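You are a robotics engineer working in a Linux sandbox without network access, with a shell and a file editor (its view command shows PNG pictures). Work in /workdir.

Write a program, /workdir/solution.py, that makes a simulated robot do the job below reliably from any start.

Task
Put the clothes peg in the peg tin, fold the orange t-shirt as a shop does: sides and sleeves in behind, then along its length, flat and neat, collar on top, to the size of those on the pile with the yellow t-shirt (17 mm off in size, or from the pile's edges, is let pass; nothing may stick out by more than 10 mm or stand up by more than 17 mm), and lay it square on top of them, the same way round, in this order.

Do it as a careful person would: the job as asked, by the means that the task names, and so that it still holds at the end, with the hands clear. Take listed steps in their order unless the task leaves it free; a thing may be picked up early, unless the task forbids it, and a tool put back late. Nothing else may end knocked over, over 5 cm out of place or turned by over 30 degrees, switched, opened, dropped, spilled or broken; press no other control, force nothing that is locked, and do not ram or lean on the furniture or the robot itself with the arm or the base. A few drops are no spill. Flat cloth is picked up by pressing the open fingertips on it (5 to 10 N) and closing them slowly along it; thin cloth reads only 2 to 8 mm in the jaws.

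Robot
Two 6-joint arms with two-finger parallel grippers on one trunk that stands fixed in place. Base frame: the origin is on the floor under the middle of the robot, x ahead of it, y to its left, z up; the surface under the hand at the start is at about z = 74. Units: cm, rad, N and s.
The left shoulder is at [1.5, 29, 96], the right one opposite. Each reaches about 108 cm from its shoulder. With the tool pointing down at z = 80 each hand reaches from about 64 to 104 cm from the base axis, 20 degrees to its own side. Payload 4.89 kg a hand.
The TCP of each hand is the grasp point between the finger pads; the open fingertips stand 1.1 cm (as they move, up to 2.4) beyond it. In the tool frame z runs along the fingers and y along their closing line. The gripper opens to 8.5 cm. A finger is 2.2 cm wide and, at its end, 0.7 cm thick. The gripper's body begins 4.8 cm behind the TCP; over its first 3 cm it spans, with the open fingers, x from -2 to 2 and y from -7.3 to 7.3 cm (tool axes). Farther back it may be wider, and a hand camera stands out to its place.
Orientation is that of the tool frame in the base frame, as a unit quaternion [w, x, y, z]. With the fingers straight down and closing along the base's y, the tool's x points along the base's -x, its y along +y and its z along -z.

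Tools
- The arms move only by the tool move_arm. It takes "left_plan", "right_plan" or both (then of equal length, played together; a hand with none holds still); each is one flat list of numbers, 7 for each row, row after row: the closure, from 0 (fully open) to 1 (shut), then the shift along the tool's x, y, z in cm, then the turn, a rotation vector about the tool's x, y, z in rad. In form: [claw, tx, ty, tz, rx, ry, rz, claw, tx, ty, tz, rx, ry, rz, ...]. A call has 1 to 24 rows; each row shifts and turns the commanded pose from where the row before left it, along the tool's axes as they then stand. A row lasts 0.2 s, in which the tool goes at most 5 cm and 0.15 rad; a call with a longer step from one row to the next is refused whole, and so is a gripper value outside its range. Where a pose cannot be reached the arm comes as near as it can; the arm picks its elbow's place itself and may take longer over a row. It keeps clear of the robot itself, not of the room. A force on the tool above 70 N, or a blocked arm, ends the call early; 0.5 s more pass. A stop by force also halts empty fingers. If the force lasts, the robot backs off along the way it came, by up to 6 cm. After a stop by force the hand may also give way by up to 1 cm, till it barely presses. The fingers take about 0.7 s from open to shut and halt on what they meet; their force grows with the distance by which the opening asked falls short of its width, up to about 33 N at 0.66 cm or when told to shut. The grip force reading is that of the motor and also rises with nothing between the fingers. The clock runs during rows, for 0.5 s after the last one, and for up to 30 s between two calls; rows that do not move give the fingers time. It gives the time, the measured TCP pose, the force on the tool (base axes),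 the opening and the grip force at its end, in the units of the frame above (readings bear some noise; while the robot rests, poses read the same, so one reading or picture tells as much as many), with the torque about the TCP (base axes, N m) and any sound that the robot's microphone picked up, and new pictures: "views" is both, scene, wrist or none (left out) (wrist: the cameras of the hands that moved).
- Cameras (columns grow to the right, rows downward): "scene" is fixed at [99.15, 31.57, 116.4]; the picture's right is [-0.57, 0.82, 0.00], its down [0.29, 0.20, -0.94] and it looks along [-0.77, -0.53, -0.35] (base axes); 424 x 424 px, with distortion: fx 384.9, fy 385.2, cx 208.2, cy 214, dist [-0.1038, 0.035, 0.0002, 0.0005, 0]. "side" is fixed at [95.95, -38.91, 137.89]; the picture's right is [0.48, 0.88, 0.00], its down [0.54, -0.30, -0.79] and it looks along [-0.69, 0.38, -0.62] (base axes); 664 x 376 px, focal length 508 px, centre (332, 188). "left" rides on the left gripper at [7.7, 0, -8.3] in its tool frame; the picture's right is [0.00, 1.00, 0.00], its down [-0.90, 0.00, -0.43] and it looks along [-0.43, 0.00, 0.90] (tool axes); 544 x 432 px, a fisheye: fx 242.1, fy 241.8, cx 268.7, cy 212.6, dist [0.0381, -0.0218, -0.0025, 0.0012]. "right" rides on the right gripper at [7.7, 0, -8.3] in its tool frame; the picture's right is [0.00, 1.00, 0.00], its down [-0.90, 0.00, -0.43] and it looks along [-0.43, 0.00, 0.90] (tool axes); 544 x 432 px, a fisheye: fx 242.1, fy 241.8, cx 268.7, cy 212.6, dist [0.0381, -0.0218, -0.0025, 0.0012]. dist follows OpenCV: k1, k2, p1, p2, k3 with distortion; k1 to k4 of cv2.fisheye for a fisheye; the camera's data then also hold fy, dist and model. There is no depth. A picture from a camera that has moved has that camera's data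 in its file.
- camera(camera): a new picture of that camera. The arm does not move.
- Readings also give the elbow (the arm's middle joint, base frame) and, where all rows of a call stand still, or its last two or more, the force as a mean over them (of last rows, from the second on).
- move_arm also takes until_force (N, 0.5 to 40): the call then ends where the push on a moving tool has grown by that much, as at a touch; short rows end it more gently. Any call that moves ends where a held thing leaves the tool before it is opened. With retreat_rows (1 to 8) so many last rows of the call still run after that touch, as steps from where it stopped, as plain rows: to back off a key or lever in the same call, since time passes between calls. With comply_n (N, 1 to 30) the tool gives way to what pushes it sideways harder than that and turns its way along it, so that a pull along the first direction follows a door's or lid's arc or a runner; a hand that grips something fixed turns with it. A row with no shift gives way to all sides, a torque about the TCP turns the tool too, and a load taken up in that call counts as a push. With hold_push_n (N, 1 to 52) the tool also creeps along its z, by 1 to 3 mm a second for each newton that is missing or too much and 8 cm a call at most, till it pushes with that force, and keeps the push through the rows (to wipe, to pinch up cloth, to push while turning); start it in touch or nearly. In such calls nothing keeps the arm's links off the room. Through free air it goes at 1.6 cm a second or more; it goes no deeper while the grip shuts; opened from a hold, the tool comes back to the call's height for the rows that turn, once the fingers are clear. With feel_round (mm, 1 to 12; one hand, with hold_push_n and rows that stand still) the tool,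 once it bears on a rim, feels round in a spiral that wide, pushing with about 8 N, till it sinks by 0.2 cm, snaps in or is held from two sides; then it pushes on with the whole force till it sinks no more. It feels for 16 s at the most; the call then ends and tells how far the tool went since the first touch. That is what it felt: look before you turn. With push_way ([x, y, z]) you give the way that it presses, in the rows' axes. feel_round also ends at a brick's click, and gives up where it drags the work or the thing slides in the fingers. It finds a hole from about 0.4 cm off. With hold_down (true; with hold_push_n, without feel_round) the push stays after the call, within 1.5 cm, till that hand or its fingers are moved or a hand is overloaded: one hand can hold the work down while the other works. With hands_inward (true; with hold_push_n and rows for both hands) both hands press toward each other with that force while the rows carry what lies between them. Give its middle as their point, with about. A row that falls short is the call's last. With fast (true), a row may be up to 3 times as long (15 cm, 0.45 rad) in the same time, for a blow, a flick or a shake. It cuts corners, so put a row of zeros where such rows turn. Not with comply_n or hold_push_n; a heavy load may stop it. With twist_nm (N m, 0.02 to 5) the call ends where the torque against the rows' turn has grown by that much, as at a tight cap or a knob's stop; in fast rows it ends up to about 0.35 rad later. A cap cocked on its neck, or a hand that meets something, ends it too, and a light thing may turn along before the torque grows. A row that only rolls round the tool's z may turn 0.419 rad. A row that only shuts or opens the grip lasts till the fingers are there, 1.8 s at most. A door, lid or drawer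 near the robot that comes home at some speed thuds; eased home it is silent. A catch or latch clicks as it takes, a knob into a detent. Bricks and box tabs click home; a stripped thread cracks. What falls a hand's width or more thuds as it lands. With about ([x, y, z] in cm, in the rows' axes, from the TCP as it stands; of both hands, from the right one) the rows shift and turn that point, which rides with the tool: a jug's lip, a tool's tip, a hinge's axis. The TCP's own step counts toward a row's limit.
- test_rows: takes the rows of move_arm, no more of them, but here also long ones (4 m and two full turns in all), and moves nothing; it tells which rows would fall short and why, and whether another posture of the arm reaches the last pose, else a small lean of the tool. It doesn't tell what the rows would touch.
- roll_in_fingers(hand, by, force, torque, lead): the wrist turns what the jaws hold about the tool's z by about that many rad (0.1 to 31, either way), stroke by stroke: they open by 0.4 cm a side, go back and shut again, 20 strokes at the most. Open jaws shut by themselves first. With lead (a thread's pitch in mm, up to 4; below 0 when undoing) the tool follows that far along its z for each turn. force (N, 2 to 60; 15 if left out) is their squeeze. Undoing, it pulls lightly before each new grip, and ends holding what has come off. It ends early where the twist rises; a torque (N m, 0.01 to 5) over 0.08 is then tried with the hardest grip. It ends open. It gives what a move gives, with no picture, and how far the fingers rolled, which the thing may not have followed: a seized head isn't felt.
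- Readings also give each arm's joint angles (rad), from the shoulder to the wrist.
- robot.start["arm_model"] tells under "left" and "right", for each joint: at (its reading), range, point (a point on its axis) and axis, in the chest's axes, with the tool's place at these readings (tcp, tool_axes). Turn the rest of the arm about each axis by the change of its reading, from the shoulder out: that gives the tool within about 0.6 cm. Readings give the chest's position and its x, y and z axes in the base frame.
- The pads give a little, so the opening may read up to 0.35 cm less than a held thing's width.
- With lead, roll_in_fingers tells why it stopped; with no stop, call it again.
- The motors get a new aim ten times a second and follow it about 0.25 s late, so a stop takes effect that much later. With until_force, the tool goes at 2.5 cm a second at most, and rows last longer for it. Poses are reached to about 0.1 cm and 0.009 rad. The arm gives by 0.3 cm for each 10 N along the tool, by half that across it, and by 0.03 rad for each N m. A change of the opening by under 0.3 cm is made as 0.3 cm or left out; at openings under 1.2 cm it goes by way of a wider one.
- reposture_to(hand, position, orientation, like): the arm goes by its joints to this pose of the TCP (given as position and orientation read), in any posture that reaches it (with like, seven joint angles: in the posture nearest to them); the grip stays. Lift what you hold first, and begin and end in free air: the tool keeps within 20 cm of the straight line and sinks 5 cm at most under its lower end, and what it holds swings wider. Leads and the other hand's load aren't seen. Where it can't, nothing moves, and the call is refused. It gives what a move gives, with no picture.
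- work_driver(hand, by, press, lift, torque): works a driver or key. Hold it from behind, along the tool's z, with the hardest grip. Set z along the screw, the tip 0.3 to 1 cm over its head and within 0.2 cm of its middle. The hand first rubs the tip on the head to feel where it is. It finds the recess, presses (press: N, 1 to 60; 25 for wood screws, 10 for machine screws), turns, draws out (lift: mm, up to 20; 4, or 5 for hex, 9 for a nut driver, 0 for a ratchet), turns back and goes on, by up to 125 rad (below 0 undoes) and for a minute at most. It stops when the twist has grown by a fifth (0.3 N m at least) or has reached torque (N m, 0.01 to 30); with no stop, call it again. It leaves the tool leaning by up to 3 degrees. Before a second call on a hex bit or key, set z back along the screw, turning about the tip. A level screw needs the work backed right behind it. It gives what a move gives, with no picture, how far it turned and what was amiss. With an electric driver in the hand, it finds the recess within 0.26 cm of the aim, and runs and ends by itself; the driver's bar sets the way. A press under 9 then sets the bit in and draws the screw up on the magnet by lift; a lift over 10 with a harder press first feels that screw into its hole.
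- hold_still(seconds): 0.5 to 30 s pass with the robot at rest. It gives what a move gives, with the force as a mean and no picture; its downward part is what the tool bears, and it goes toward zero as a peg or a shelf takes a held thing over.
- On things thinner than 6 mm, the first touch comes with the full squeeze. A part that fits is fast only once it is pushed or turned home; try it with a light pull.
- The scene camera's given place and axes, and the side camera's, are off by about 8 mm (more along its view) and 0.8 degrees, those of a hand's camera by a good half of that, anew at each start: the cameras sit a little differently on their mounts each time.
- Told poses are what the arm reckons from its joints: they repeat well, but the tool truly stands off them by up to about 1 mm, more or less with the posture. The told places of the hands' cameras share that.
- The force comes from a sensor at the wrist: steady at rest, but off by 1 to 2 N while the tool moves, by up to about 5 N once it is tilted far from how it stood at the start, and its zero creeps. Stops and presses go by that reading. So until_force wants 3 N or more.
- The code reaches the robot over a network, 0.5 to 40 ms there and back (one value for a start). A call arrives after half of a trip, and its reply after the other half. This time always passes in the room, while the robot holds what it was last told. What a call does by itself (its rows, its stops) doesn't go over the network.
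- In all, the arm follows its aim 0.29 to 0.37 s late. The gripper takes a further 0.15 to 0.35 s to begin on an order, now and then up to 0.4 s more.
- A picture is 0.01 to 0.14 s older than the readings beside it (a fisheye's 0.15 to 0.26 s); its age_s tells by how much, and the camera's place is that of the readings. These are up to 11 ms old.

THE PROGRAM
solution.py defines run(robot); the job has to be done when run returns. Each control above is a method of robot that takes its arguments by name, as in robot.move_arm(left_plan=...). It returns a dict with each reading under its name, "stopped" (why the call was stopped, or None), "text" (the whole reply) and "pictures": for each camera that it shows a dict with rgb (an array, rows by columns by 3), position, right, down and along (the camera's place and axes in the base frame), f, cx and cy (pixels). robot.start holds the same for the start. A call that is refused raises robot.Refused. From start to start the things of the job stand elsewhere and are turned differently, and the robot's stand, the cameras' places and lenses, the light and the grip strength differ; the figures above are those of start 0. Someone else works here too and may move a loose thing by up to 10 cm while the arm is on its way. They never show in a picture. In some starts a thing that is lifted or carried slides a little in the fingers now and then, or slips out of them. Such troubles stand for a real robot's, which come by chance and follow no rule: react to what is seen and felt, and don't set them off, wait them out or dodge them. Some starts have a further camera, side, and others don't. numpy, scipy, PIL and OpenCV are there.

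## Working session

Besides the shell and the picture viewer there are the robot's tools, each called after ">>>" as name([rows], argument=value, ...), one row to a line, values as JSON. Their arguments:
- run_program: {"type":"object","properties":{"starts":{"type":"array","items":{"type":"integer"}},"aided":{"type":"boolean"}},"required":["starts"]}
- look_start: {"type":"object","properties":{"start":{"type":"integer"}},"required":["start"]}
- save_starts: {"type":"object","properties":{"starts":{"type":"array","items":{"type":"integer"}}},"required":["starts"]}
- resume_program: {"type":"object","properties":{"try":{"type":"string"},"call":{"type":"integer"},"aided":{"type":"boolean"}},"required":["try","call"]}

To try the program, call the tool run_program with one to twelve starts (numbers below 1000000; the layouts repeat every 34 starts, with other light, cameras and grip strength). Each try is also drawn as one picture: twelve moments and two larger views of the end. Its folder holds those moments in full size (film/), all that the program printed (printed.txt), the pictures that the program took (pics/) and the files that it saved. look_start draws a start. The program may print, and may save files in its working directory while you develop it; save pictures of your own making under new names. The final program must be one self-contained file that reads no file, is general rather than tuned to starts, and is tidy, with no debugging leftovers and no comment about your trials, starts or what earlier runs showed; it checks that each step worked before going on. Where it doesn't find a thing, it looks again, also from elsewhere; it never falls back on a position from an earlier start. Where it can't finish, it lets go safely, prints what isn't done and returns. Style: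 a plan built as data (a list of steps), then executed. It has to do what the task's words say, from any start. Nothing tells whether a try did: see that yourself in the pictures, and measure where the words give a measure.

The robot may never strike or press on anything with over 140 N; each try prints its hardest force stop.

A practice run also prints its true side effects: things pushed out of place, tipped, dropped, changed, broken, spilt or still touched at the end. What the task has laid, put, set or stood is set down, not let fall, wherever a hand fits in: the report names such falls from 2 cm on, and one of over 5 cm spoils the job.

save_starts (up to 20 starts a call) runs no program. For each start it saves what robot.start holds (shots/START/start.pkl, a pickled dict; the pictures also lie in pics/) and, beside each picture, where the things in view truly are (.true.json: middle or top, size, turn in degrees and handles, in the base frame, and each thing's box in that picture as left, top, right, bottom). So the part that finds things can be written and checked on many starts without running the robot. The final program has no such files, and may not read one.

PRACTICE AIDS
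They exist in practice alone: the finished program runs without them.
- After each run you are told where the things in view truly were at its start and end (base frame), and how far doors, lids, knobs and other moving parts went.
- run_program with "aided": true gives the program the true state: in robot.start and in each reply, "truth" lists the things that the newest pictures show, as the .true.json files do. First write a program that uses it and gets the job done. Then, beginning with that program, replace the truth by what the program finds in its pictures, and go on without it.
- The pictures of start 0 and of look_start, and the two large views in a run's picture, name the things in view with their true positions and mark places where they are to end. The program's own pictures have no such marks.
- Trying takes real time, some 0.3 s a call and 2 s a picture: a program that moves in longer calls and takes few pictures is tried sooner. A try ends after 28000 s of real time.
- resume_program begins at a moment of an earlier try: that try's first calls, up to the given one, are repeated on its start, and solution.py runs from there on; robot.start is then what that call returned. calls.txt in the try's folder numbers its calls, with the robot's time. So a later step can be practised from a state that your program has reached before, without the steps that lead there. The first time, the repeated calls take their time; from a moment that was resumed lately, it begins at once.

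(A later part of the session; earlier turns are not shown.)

View /workdir/dev/m1.jpg

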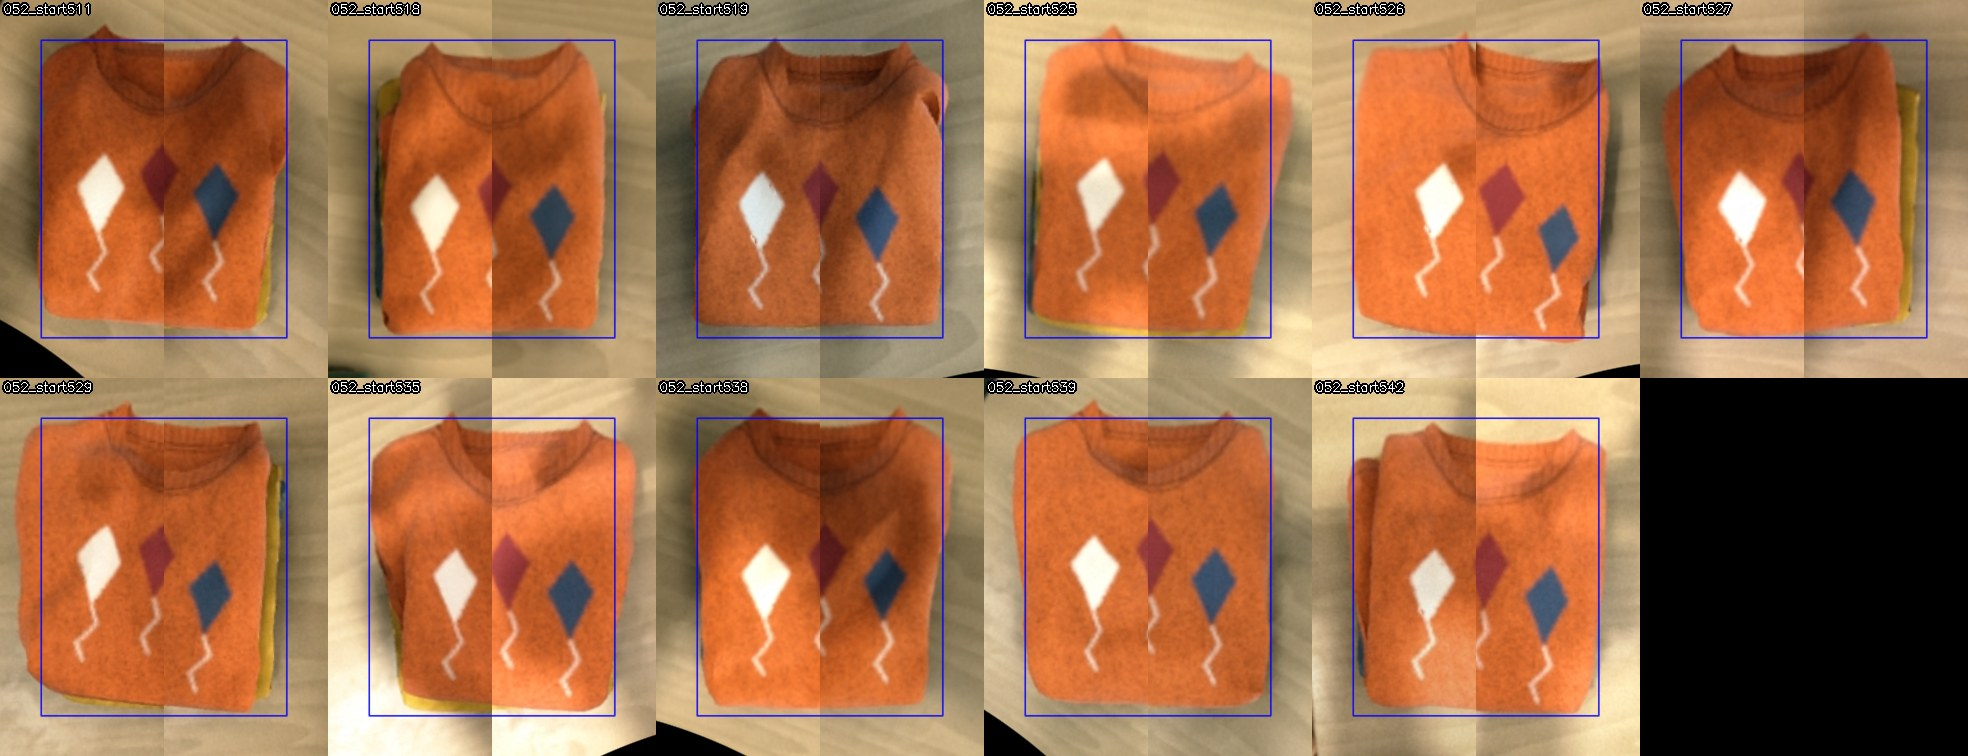

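```bash
cd /workdir; wc -l src/*.py; cat src/a_arms.py; ls runs | tail -20
```

```text
  289 src/a_arms.py
  193 src/b_pictures.py
  205 src/c_finding.py
  136 src/d_handling.py
  151 src/e_table.py
  526 src/f_steps.py
 1500 total
"""Puts the clothes peg in its tin, folds the orange t-shirt as a shop does and lays it on the pile.

Lengths are in cm and in the base frame; angles are in degrees unless said otherwise.
"""
import itertools
import re
from collections import namedtuple
from functools import partial

import cv2
import numpy as np
from scipy import ndimage, optimize
from scipy.spatial.transform import Rotation

TABLE = 74.0
UP = np.array([0.0, 0.0, 1.0])


class Trouble(Exception):
    """A step did not work out."""


class Missed(Trouble):
    """A step did not get hold of the cloth, which lies as it did."""


# ---------------------------------------------------------------- geometry

def norm(v):
    return np.linalg.norm(v, axis=-1)


def unit(v):
    return np.asarray(v, float) / (norm(v)[..., None] + 1e-12)


def heading(degrees):
    return np.array([np.cos(np.radians(degrees)), np.sin(np.radians(degrees))])


def bearing(v):
    return np.degrees(np.arctan2(v[1], v[0]))


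def across(v):
    """The level vector turned a quarter to the left."""
    return np.array([-v[1], v[0]])


def wrap(degrees):
    return (degrees + 180.0) % 360.0 - 180.0


def at(xy, z):
    return np.array([xy[0], xy[1], z], float)


def turned(rotvec):
    return Rotation.from_rotvec(rotvec).as_matrix()


def spaced(corners, step):
    """Points along a line through the corners, about a step apart."""
    corners = np.asarray(corners, float)
    return np.vstack([np.linspace(a, b, max(1, round(norm(b - a) / step)), endpoint=False)
                      for a, b in zip(corners, corners[1:])] + [corners[-1:]])


def mirrored(half):
    """The whole of an outline from its left half."""
    half = np.asarray(half, float)
    return np.vstack([half, half[::-1] * (1, -1)])


class Frame:
    """A place and a direction on the table; its coordinates run ahead and to the left."""

    def __init__(self, origin, angle):
        self.origin, self.angle = np.asarray(origin, float), wrap(angle)
        self.ahead = heading(angle)
        self.left = across(self.ahead)

    def world(self, local):
        return self.origin + np.asarray(local, float) @ [self.ahead, self.left]

    def local(self, xy):
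        return (np.asarray(xy, float) - self.origin) @ np.transpose([self.ahead, self.left])

    def moved(self, ahead, left=0.0, turn=0.0):
        return Frame(self.world((ahead, left)), self.angle + turn)


# ---------------------------------------------------------------- the arms

HANDS = ("left", "right")
SIDE = {"left": 1, "right": -1}
OTHER = {"left": "right", "right": "left"}
SHOULDER = {"left": np.array([6.0, 42.0, 96.0]), "right": np.array([6.0, -42.0, 96.0])}
UPPER_ARM, FOREARM, WRIST_OFFSET, WRIST_LINK, HAND_LENGTH = 42.5, 39.2, 13.4, 10.0, 24.2
FINGER_TIP = 2.4                          # how far the nearly shut fingertips stand beyond the TCP
CAMERA = np.array([7.7, 0.0, -10.7])      # from the fingertips, in the tool's axes
FULL_OPENING = 8.5
HELD = 0.1                                # the least opening that tells of something in the jaws
ROW_SHIFT, ROW_TURN, ROWS_PER_CALL = 4.8, 0.145, 24
SWINGS = np.array([swing for swing in itertools.product(range(-75, 76, 3), repeat=2) if np.hypot(*swing) < 76])
BALL_RADII = np.array([1.8, 1.5, 3.0, 4.0, 4.0, 4.0, *[4.2] * 9, 6.0, *[7.5] * 6])

# Spare reach, wrist roll, the wrist's distance from the nearer shoulder's axis, and balls that cover camera, hand and arm.
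Posture = namedtuple("Posture", "spare roll room balls")


def yawed(axes, degrees):
    return turned(np.radians(degrees) * UP) @ axes


def pointing_down(yaw):
    """Tool axes with the fingers down; at yaw 0 they close along y and the camera is on the robot's side."""
    return yawed(np.diag([-1.0, 1.0, -1.0]), yaw)


def swung(axes, swing):
    """The tool's axes with the fingers swung by a level vector of degrees, or by each of an array of them."""
    return turned(np.radians(swing) @ [(0, -1, 0), (1, 0, 0)]) @ axes


def leaned(axes, degrees, toward):
    return swung(axes, np.multiply.outer(degrees, toward))


def yaw_of(axes):
    """The yaw that the tool has once it is stood upright."""
    slant = norm(axes[:2, 2])
    upright = leaned(axes, -np.degrees(np.arctan2(slant, -axes[2, 2])), unit(axes[:2, 2]))
    return bearing(-upright[:2, 0])


def outward_of(hand, xy):
    return unit(xy[:2] - SHOULDER[hand][:2])


def posture(hand, tip, axes):
    """How the arm stands at a pose, or at each of an array of poses."""
    def between(a, b, shares):
        return [a + share * (b - a) for share in shares]

    wrist = tip - (HAND_LENGTH + FINGER_TIP) * axes[..., 2]
    spoke = wrist - SHOULDER[hand]
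    pan = np.arctan2(spoke[..., 1], spoke[..., 0]) + SIDE[hand] * np.arcsin(np.minimum(1, WRIST_OFFSET / norm(spoke[..., :2])))
    out = np.stack([np.cos(pan), np.sin(pan), 0 * pan], -1)
    inward = SIDE[hand] * np.cross(out, UP)
    link = unit(SIDE[hand] * np.cross(inward, axes[..., 2]))
    inner = wrist - WRIST_LINK * link
    forearm_end = inner - WRIST_OFFSET * inward
    chord = forearm_end - SHOULDER[hand]
    foot = np.minimum((UPPER_ARM ** 2 - FOREARM ** 2) / norm(chord) + norm(chord), 2 * UPPER_ARM)[..., None] / 2
    elbow = SHOULDER[hand] + foot * unit(chord) + np.sqrt(UPPER_ARM ** 2 - foot ** 2) * SIDE[hand] * np.cross(inward, unit(chord))
    balls = [tip + axes @ CAMERA, *between(tip, wrist, (0.11, 0.3, 0.45, 0.64, 0.83)), *between(wrist, inner, (0, 0.5, 1)),
             *between(inner, forearm_end, (0.5, 1)), *between(forearm_end, elbow, (0.2, 0.4, 0.6, 0.8, 1)),
             *between(elbow + WRIST_OFFSET * inward, SHOULDER[hand] + WRIST_OFFSET * inward, np.linspace(0, 1, 6))]
    roll = np.arctan2(-(link * axes[..., 1]).sum(-1), -(link * axes[..., 0]).sum(-1))
    room = np.min([norm((wrist - shoulder)[..., :2]) for shoulder in SHOULDER.values()], 0)
    return Posture(UPPER_ARM + FOREARM - norm(chord), np.degrees(roll), room, np.stack(balls, -2))


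def gap(first, second):
    """The clear distance between two arms, given by their balls."""
    return (norm(first[..., :, None, :] - second[..., None, :, :]) - BALL_RADII[:, None] - BALL_RADII).min((-1, -2))


def strain(hand, xy, closing=None):
    """About how many tens of degrees the hand has to lean to work at places; to pinch it leans only across its closing line."""
    spokes = xy - SHOULDER[hand][:2]
    gain = 6.0 if closing is None else 1.0 + 3.3 * np.abs(spokes @ across(closing)) / norm(spokes)
    cramp = np.maximum(0, 42 - norm(spokes)) / 6 + np.maximum(0, 40 - norm(xy - SHOULDER[OTHER[hand]][:2])) / 4
    return np.maximum(0, norm(spokes) - 88) / gain + cramp


def reachable(hand, tip, axes, stiff=None, give=3):
    """The pose with the tool leaned as little as it takes to keep the arm from stretching or cramping.

    It is loath to lean along a stiff direction. Where no lean will do, the tip stays short by up to give."""
    outward = outward_of(hand, tip)
    if stiff is None:
        tried = leaned(axes, sorted(range(74, -75, -2), key=abs), outward)
    else:
        tried = swung(axes, SWINGS[np.argsort(norm(SWINGS) ** 2 + 12 * (SWINGS @ stiff) ** 2)])
    for short in range(give + 1):
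        place = tip - at(short * outward, 0)
        arm = posture(hand, place, tried)
        fine = tried[(arm.spare >= 1.8) & (arm.room >= 33)]
        if len(fine):
            return place + UP * norm(fine[0][:2, 2]), fine[0]
    raise Trouble(f"the {hand} hand does not reach {np.round(tip)}")


class Arms:
    """Moves the fingertips of one or both hands through points of the base frame."""

    def __init__(self, robot):
        self.robot = robot
        self.reading = robot.start
        self.aim = {hand: self.measured(hand) for hand in HANDS}
        self.opening = {hand: self.width(hand) if self.width(hand) > 1.4 else 0.0 for hand in HANDS}

    def measured(self, hand):
        w, x, y, z = self.reading[hand + "_orientation"]
        axes = Rotation.from_quat([x, y, z, w]).as_matrix()
        return np.array(self.reading[hand + "_position"]) + FINGER_TIP * axes[:, 2], axes

    def tip(self, hand):
        return self.aim[hand][0]

    def axes(self, hand):
        return self.aim[hand][1]

    def width(self, hand):
        return self.reading[hand + "_gripper_width"]

    def holds(self, hand):
        return self.opening[hand] == 0 and self.width(hand) >= HELD

    def force(self, hand):
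        return np.array(self.reading.get(hand + "_mean force", self.reading[hand + "_force"]))

    def move(self, paths, step=ROW_SHIFT, rest=0, **options):
        """Plays, for each hand, a list of (tip, axes, opening); what is None or left out stays as it is."""
        states = {hand: [(*self.aim[hand], self.opening[hand])] for hand in paths}
        for points in zip(*paths.values()):
            legs = {}
            for hand, point in zip(paths, points):
                start = states[hand][-1]
                goal = [old if new is None else new for old, new in zip(start, (*point, None, None, None))]
                legs[hand] = (start, goal, Rotation.from_matrix(start[1].T @ goal[1]).as_rotvec())
            count = int(np.ceil(max(max((norm(b[0] - a[0]) + FINGER_TIP * norm(turn[:2])) / step, norm(turn) / ROW_TURN, 1)
                                    for a, b, turn in legs.values())))
            for hand, (a, b, turn) in legs.items():
                states[hand] += [(a[0] + s * (b[0] - a[0]), a[1] @ turned(s * turn), a[2] + s * (b[2] - a[2]))
                                 for s in np.arange(1, count + 1) / count]
        self.play({hand: chain + chain[-1:] * rest for hand, chain in states.items()}, **options)

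    def play(self, states, patience=3, **options):
        """Sends the states after the first as rows; where a call ends early for a harmless reason, the arms go on from there."""
        done = min(ROWS_PER_CALL, *(len(chain) - 1 for chain in states.values()))
        plans = {hand + "_plan": [float(v) for a, b in zip(chain, chain[1:done + 1]) for v in self.row(a, b)]
                 for hand, chain in states.items()}
        try:
            self.reading = self.robot.move_arm(**plans, **options)
        except self.robot.Refused as refusal:
            raise Trouble(f"a move was refused: {refusal}")
        stopped = self.reading["stopped"]
        early = re.search(r"(stopped in|out of reach).*?row (\d+)", self.reading["text"])
        if early:
            done, patience = min(done, int(early[2])), patience - 1
        for hand, chain in states.items():
            self.aim[hand], self.opening[hand] = self.measured(hand) if stopped or early else chain[done][:2], chain[done][2]
        if stopped and "until_force" in options:
            return
        nothing_lost = all(self.opening[hand] > 0 or self.holds(hand) for hand in states)
        if stopped and not ("left the tool" in stopped and nothing_lost):
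            raise Trouble(f"a move ended early: {stopped}")
        if patience < 0 or any(norm(self.tip(hand) - chain[done][0]) > 5 for hand, chain in states.items()):
            raise Trouble("the arms do not get where they should")
        later = {hand: chain[done + 1:] for hand, chain in states.items()}
        if any(later.values()):
            self.move(later, patience=patience, **options)

    @staticmethod
    def row(a, b):
        shift = (b[0] - FINGER_TIP * b[1][:, 2]) - (a[0] - FINGER_TIP * a[1][:, 2])
        closure = np.clip(1 - b[2] / FULL_OPENING, 0, 1)
        return [closure, *(a[1].T @ shift), *Rotation.from_matrix(a[1].T @ b[1]).as_rotvec()]

    def travel(self, goals, **options):
        """Takes hands through free air to (tip, axes, opening), rolling the way that their wrists allow."""
        paths = {}
        for hand, (tip, axes, *opening) in goals.items():
            here, there = self.aim[hand], (tip, axes)
            roll = posture(hand, *there).roll - posture(hand, *here).roll
            turn = wrap(yaw_of(axes) - yaw_of(here[1]))
            turn += 360 * round((roll - turn) / 360)
            middle = (here[0] + tip) / 2
            middle[2] = max(middle[2], min(max(here[0][2], tip[2]), TABLE + 17))
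            slant = (here[1][:2, 2] + axes[:2, 2]) / 2
            halfway = leaned(pointing_down(yaw_of(here[1]) + turn / 2), np.degrees(np.arcsin(norm(slant))), unit(slant))
            paths[hand] = [(*reachable(hand, middle, halfway), *opening), there]
        self.move(paths, **options)

    def picture(self, hand):
        return self.robot.camera(camera=hand)["pictures"][hand]
051_start332
051_start340
051_start455
051_start457
051_start459
051_start462
051_start464
051_start467
052_start511
052_start518
052_start519
052_start525
052_start526
052_start527
052_start529
052_start531
052_start535
052_start538
052_start539
052_start542
```

```bash
cd /workdir; cat src/d_handling.py src/e_table.py
```

```text
# ---------------------------------------------------------------- handling cloth

# One fingertip stands on the cloth at the anchor; the other comes from outward of it and sweeps the cloth's end up to it.
# Of the poses in which the hand can do so, those nearer to a yaw and to a swing of the fingers are preferred.
Bite = namedtuple("Bite", "anchor outward yaw swing", defaults=[(0, 0)])


def ways_to_bite(hand, bite):
    """Efforts, tool axes and balls of the easiest poses in reach whose fingertips are level and close about along outward."""
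    leans, efforts, axes = np.arange(-40, 41, 4), [], []
    for swerve, flip in itertools.product(range(-40, 41, 8), (90, -90)):
        yaw = bearing(bite.outward) + flip
        efforts.extend((leans - heading(yaw) @ bite.swing) ** 2 / 20 + swerve ** 2 / 10 + 0.1 * abs(wrap(yaw - bite.yaw)))
        axes.extend(leaned(pointing_down(yaw + swerve), leans, heading(yaw + swerve)))
    efforts, axes = np.array(efforts), np.array(axes)
    arm = posture(hand, at(bite.anchor + 1.5 * bite.outward, TABLE + 3.5), axes)
    ways = np.flatnonzero((arm.spare >= 1.6) & (np.abs(arm.roll) < 155) & (arm.room > 31))
    if not len(ways):
        raise Trouble(f"the {hand} hand cannot pinch at {np.round(bite.anchor)}")
    ways = ways[np.argsort(efforts[ways])[:200]]
    return efforts[ways], axes[ways], arm.balls[ways]


def easiest_axes(bites):
    """For each hand, the tool axes for its bite; two hands keep clear of each other."""
    efforts, axes, balls = zip(*(ways_to_bite(hand, bite) for hand, bite in bites.items()))
    chosen = [0]
    if len(bites) == 2:
        both = np.where([gap(left, balls[1]) > 1.8 for left in balls[0]], efforts[0][:, None] + efforts[1], np.inf)
        if np.isinf(both.min()):
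            raise Trouble("the hands are in each other's way")
        chosen = np.unravel_index(both.argmin(), both.shape)
    return {hand: ways[index] for hand, ways, index in zip(bites, axes, chosen)}


def sweep_up(arms, bites, axes, opening, thickness, push):
    """Presses the open fingertips on the cloth and closes them along it."""
    spots, sweeps = {}, {}
    for hand, bite in bites.items():
        closing, pointing = axes[hand][:2, 1], axes[hand][:2, 2]
        sweeps[hand] = closing * np.sign(closing @ bite.outward)
        spots[hand] = at(bite.anchor + sweeps[hand] * opening / 2 + unit(pointing) * min(0.8, 3 * norm(pointing)),
                         TABLE + thickness + 1.1 * norm(pointing))
    arms.travel({hand: (*reachable(hand, spots[hand] + 7 * UP, axes[hand]), opening) for hand in bites})
    arms.move({hand: [(spots[hand] + 3.5 * UP, axes[hand])] for hand in bites}, rest=1)
    unloaded = {hand: arms.force(hand)[2] for hand in bites}
    arms.move({hand: [(spots[hand] - 0.1 * UP,)] for hand in bites}, step=0.5, until_force=6)
    for _ in range(16):
        felt = {hand: arms.force(hand)[2] - unloaded[hand] for hand in bites}
        if all(abs(force - push) < 1.8 for force in felt.values()):
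            break
        arms.move({hand: [(arms.tip(hand) + UP * (-0.25 if force < 1 else min((force - push) / 28, 0.5)),)]
                   for hand, force in felt.items()}, rest=1)
    rise = 0.02 * opening + 0.006 * opening ** 2   # the fingertips reach farther as they close
    widths = [*np.linspace(opening, 1.3, max(2, round(opening / 0.8)))[1:], 0.0]
    arms.move({hand: [(arms.tip(hand) + (1 - width / opening) * at(-sweeps[hand] * (opening - 0.3) / 2, rise), None, width)
                      for width in widths] for hand in bites}, rest=3)


def pinch(arms, bites, opening, thickness=0.2):
    """Takes the cloth; a hand that closes on nothing tries once more, wider and firmer."""
    axes = easiest_axes(bites)
    sweep_up(arms, bites, axes, opening, thickness, 4.5)
    again = {hand: bite._replace(anchor=bite.anchor - 0.5 * bite.outward) for hand, bite in bites.items() if not arms.holds(hand)}
    if again:
        let_go(arms, dict.fromkeys(again, (0, 0)))
        sweep_up(arms, again, axes, opening + 1.2, thickness, 6.5)
    if not all(map(arms.holds, bites)):
        let_go(arms, {hand: 1.5 * bite.outward for hand, bite in bites.items()})
        raise Missed("the fingers did not get the cloth")


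def check_held(arms, hands):
    for hand in hands:
        if not arms.holds(hand):
            raise Trouble(f"the cloth has slipped from the {hand} hand")


def let_go(arms, brushes, opening=2.6, rise=0.0):
    """Opens the fingers and takes them away, first by a level brush that lays the pinched end of the cloth down."""
    starts = {hand: arms.tip(hand) + UP * abs(arms.axes(hand)[2, 1]) * opening / 2 for hand in brushes}
    arms.move({hand: [(starts[hand], None, opening)] for hand in brushes})
    arms.move({hand: [reachable(hand, starts[hand] + at(brush, z - norm(arms.axes(hand)[:2, 2])), arms.axes(hand))
                      for z in (rise, 7)] for hand, brush in brushes.items()}, step=3)


def bar_poses(frame, z, half, grips, clear=2.2, **leeway):
    """The poses of both hands at the ends of a level bar, from their axes in its frame; they point inward as far as the arms need."""
    for inward in range(0, 37, 3):
        poses = [reachable(hand, at(frame.world((0, SIDE[hand] * half)), z),
                           leaned(yawed(grips[hand], frame.angle), inward, -SIDE[hand] * frame.left), **leeway)
                 for hand in HANDS]
        if gap(*(posture(hand, *pose).balls for hand, pose in zip(HANDS, poses))) > clear:
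            return poses
    raise Trouble("the hands are in each other's way")


class Span:
    """Both hands as they hold the cloth: the two ends of a level bar, which is moved by a frame on its middle.

    On a rigid bar the hands keep their slant along it, so that they do not skew what hangs from them."""

    def __init__(self, arms, rigid=False):
        left, right = (arms.tip(hand)[:2] for hand in HANDS)
        self.arms, self.z, self.rigid = arms, arms.tip("left")[2], rigid
        self.frame = Frame((left + right) / 2, bearing(left - right) - 90)
        self.half = norm(left - right) / 2
        self.grips = {hand: yawed(arms.axes(hand) if rigid else pointing_down(yaw_of(arms.axes(hand))), -self.frame.angle)
                      for hand in HANDS}

    def move(self, stations, **options):
        """Goes through a list of (frame, height), turning by small steps."""
        path = []
        for frame, z in stations:
            turn = wrap(frame.angle - self.frame.angle)
            for share in np.linspace(0, 1, int(abs(turn) / 15) + 2)[1:]:
                between = Frame(self.frame.origin + share * (frame.origin - self.frame.origin), self.frame.angle + share * turn)
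                path.append(bar_poses(between, self.z + share * (z - self.z), self.half, self.grips,
                                      stiff=between.left if self.rigid else None))
            self.frame, self.z = frame, z
        self.arms.move(dict(zip(HANDS, zip(*path))), **options)
        check_held(self.arms, HANDS)

    def tauten(self, most, pull=1.2):
        """Takes the hands apart till the cloth between them pulls, or to a half spacing of most."""
        def tension():
            self.move([(self.frame, self.z)], rest=2)
            return (self.arms.force("right") - self.arms.force("left"))[:2] @ self.frame.left / 2

        slack = tension()
        while self.half < most:
            self.half += 0.3
            if tension() - slack > pull:
                break


# ---------------------------------------------------------------- the work table

AHEAD, ASIDE = (1, 0), (0, 1)

# One of the hands has to get to the point, and to pinch there along closing unless that is None.
Task = namedtuple("Task", "hands point closing")
# Both hands have to get, at once, so far ahead, so far to their sides and so high over the table.
Hold = namedtuple("Hold", "ahead aside height closing", defaults=[None])


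def can_hold(frame, holds):
    cameras_outward = {hand: pointing_down(-90 * SIDE[hand]) for hand in HANDS}
    try:
        return all(bar_poses(frame.moved(hold.ahead), TABLE + hold.height, hold.aside, cameras_outward, 5.0, give=0)
                   for hold in holds)
    except Trouble:
        return False


class Bench:
    """The arms with their cameras, and what they have found out about the table."""

    def __init__(self, robot):
        self.arms = Arms(robot)
        self.mounts = {hand: np.zeros(6) for hand in HANDS}
        self.shirt = np.mean([self.arms.tip(hand)[:2] for hand in HANDS], 0)   # where it was last seen or laid
        self.edge = Frame(self.shirt - (22, 0), 0)
        self.peg = self.tin = self.pile = None
        self.pile_home = None                                                  # where the pile stood, if it had to be moved
        self.axis = None                                                       # the shirt's frame, once it lies flat
        self.area = self.free = None                                           # a grid, and where it shows nothing in the way
        self.refuge = self.shirt, 10                                           # where to set down what is held, and from how high
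        self.last_look = None, None

    def view(self, hand):
        return View(self.arms.picture(hand), self.mounts[hand], self.arms.width(hand))

    def colours(self, view, grid, z):
        return Colours(view, self.edge, grid, z)

    def parked(self, hand, target):
        """A pose off to the hand's own side, out of the other's way and view."""
        y = SIDE[hand] * max(SIDE[hand] * target[1] + 42, 16)
        return reachable(hand, at((np.clip(target[0] - 10, 48, 62), y), TABLE + 30), pointing_down(-15 * SIDE[hand]))

    def look(self, hand, target, height=48, yaw=0, opening=FULL_OPENING, park=True):
        """A view from so high over the target, or from as near to that as the arm gets."""
        if park and norm(self.arms.tip(OTHER[hand])[:2] - self.arms.tip(hand)[:2]) < 25:
            self.arms.travel({each: self.parked(each, self.arms.tip(hand)[:2] + (0, -20 * SIDE[each])) for each in HANDS})
        outward = outward_of(hand, target)
        for back in sorted(range(-30, 70, 3), key=abs):
            axes = leaned(pointing_down(yaw), np.degrees(np.arctan2(back, height)), outward)
            tip = at(target - back * outward - 0.15 * height * heading(yaw), TABLE + height) - axes @ CAMERA
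            arm = posture(hand, tip, axes)
            if arm.spare > 1.8 and arm.room > 33 and abs(arm.roll) < 165:
                break
        else:
            raise Trouble(f"the {hand} camera does not get over {np.round(target)}")
        goals = {hand: (tip, axes, opening)}
        if park:
            goals[OTHER[hand]] = self.parked(OTHER[hand], target)
        self.arms.travel(goals, rest=1)
        return self.view(hand)

    def nearer_hand(self, xy):
        return min(HANDS, key=lambda hand: norm(xy - SHOULDER[hand][:2]))

    def search(self, finder, near, what, height=48, hand=None):
        """What a finder makes of a view near a place; where it finds nothing, it gets views from elsewhere."""
        for offset, yaw in (((0, 0), 0), ((0, 0), 70), ((0, 16), 0), ((0, -16), 0), ((14, 0), 0), ((-10, 0), -70)):
            target = near + offset
            found = finder(self.look(hand or self.nearer_hand(target), target, height, yaw))
            if found is not None:
                return found
            height, hand = 48, None
        raise Trouble(f"the {what} is not to be seen")

    def see_shirt(self, z=TABLE + 0.4):
        """The whole of the shirt's silhouette on a level; a new view is taken unless the arms stand as at the last one."""
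        def finder(view):
            colours = self.colours(view, Grid(self.shirt, 40, 5), z)
            shape = find_shirt(colours, self.shirt)
            if shape is not None:
                self.shirt = shape.centre
                if not (colours.grid.grown(shape.mask, 0.6) & ~colours.valid).any():
                    self.last_look = self.arms.reading, view
                    return shape
            return None

        reading, view = self.last_look
        hand = "right" if z < TABLE + 3 else None
        return reading is self.arms.reading and finder(view) or self.search(finder, self.shirt, "orange shirt", 50, hand)

    def pile_in(self, view):
        return find_pile([self.colours(view, Grid(self.pile.frame.origin, 32, 6), self.pile.top - 0.8)], self.pile)

    def see_pile(self):
        self.pile = self.search(self.pile_in, self.pile.frame.origin, "pile", 42)

    def beside_things(self, margin):
        """The part of the area that is clear of the pile and the tin by a margin."""
        things = ((self.pile.frame, (self.pile.length / 2, self.pile.width / 2)), (self.tin, (TIN_SIDE / 2,) * 2))
        return np.all([(np.abs(frame.local(self.area.places)) - half).max(-1) > margin for frame, half in things], 0)

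    def map_table(self, views):
        """Notes where most views show the table bare, but for the things of the job."""
        self.area = Grid(self.edge.world((25, -5)), 70, 2)
        seen, taken = np.zeros((2, self.area.size, self.area.size))
        for view in views:
            colours = self.colours(view, self.area, TABLE)
            steep = norm(self.area.places - view.position[:2]) < 1.25 * (view.position[2] - TABLE)
            shown = steep & colours.on_table & ~self.area.grown(~colours.valid, 1)
            shirt = find_shirt(colours, self.shirt)
            seen += shown
            taken += shown & ~colours.plain() & (shirt is None or ~self.area.grown(shirt.mask, 3))
        self.free = (seen > 0) & ~self.area.opened(taken > 0.45 * seen, 0.3)
        self.free |= ~self.beside_things(3) | (norm(self.area.places - self.peg.origin) < 7)

    def room_for(self, footprint, tasks, holds, angles, edge_gaps, brushed=()):
        """The frame in which the hands work best and a footprint lies best on the bare table.

        The footprint, and what the cloth brushes on its way there, are given by their left halves."""
        def filled(half):
            return np.vstack([spaced(half, 4) * (1, share) for share in np.linspace(-1, 1, 9)])

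        footprint, swept = filled(footprint), np.vstack([filled(footprint), filled(brushed or footprint)])
        tasks = tasks + [Task([hand], (hold.ahead, SIDE[hand] * hold.aside), hold.closing) for hold in holds for hand in HANDS]
        clearance = self.area.depth(self.free & self.beside_things(0) | (self.edge.local(self.area.places)[..., 0] < 1))
        origins = self.edge.world(list(itertools.product(range(-8, 30), range(-50, 30))))
        costs = np.zeros((len(angles), len(origins)))
        for cost, angle in zip(costs, angles):
            turn = Frame((0, 0), self.edge.angle + angle)
            points = origins[:, None] + turn.world(footprint)
            gaps = self.edge.local(points)[..., 0].min(1)
            cost += 2 * np.maximum(0, 3 - self.area.sample(clearance, origins[:, None] + turn.world(swept)).min(1)) ** 3
            cost += 1.5 * (gaps - np.clip(gaps, *edge_gaps)) ** 2 + 0.0006 * (angle - angles[0]) ** 2
            cost += 0.001 * norm(points.mean(1) - self.shirt) ** 2
            for hands, point, closing in tasks:
                places, line = origins + turn.world(point), None if closing is None else turn.world(closing)
                lean = np.min([strain(hand, places, line) for hand in hands], 0)
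                cost += lean ** 2 + 40 * np.maximum(0, lean - 3.6) ** 2
        for _ in range(200):
            i, j = np.unravel_index(costs.argmin(), costs.shape)
            frame = Frame(origins[j], self.edge.angle + angles[i])
            if can_hold(frame, holds):
                self.refuge = frame.world(footprint.mean(0)), 48
                return frame
            costs[i, norm(origins - origins[j]) < 2.1] = np.inf
        raise Trouble("there is no room for the shirt within reach")
```

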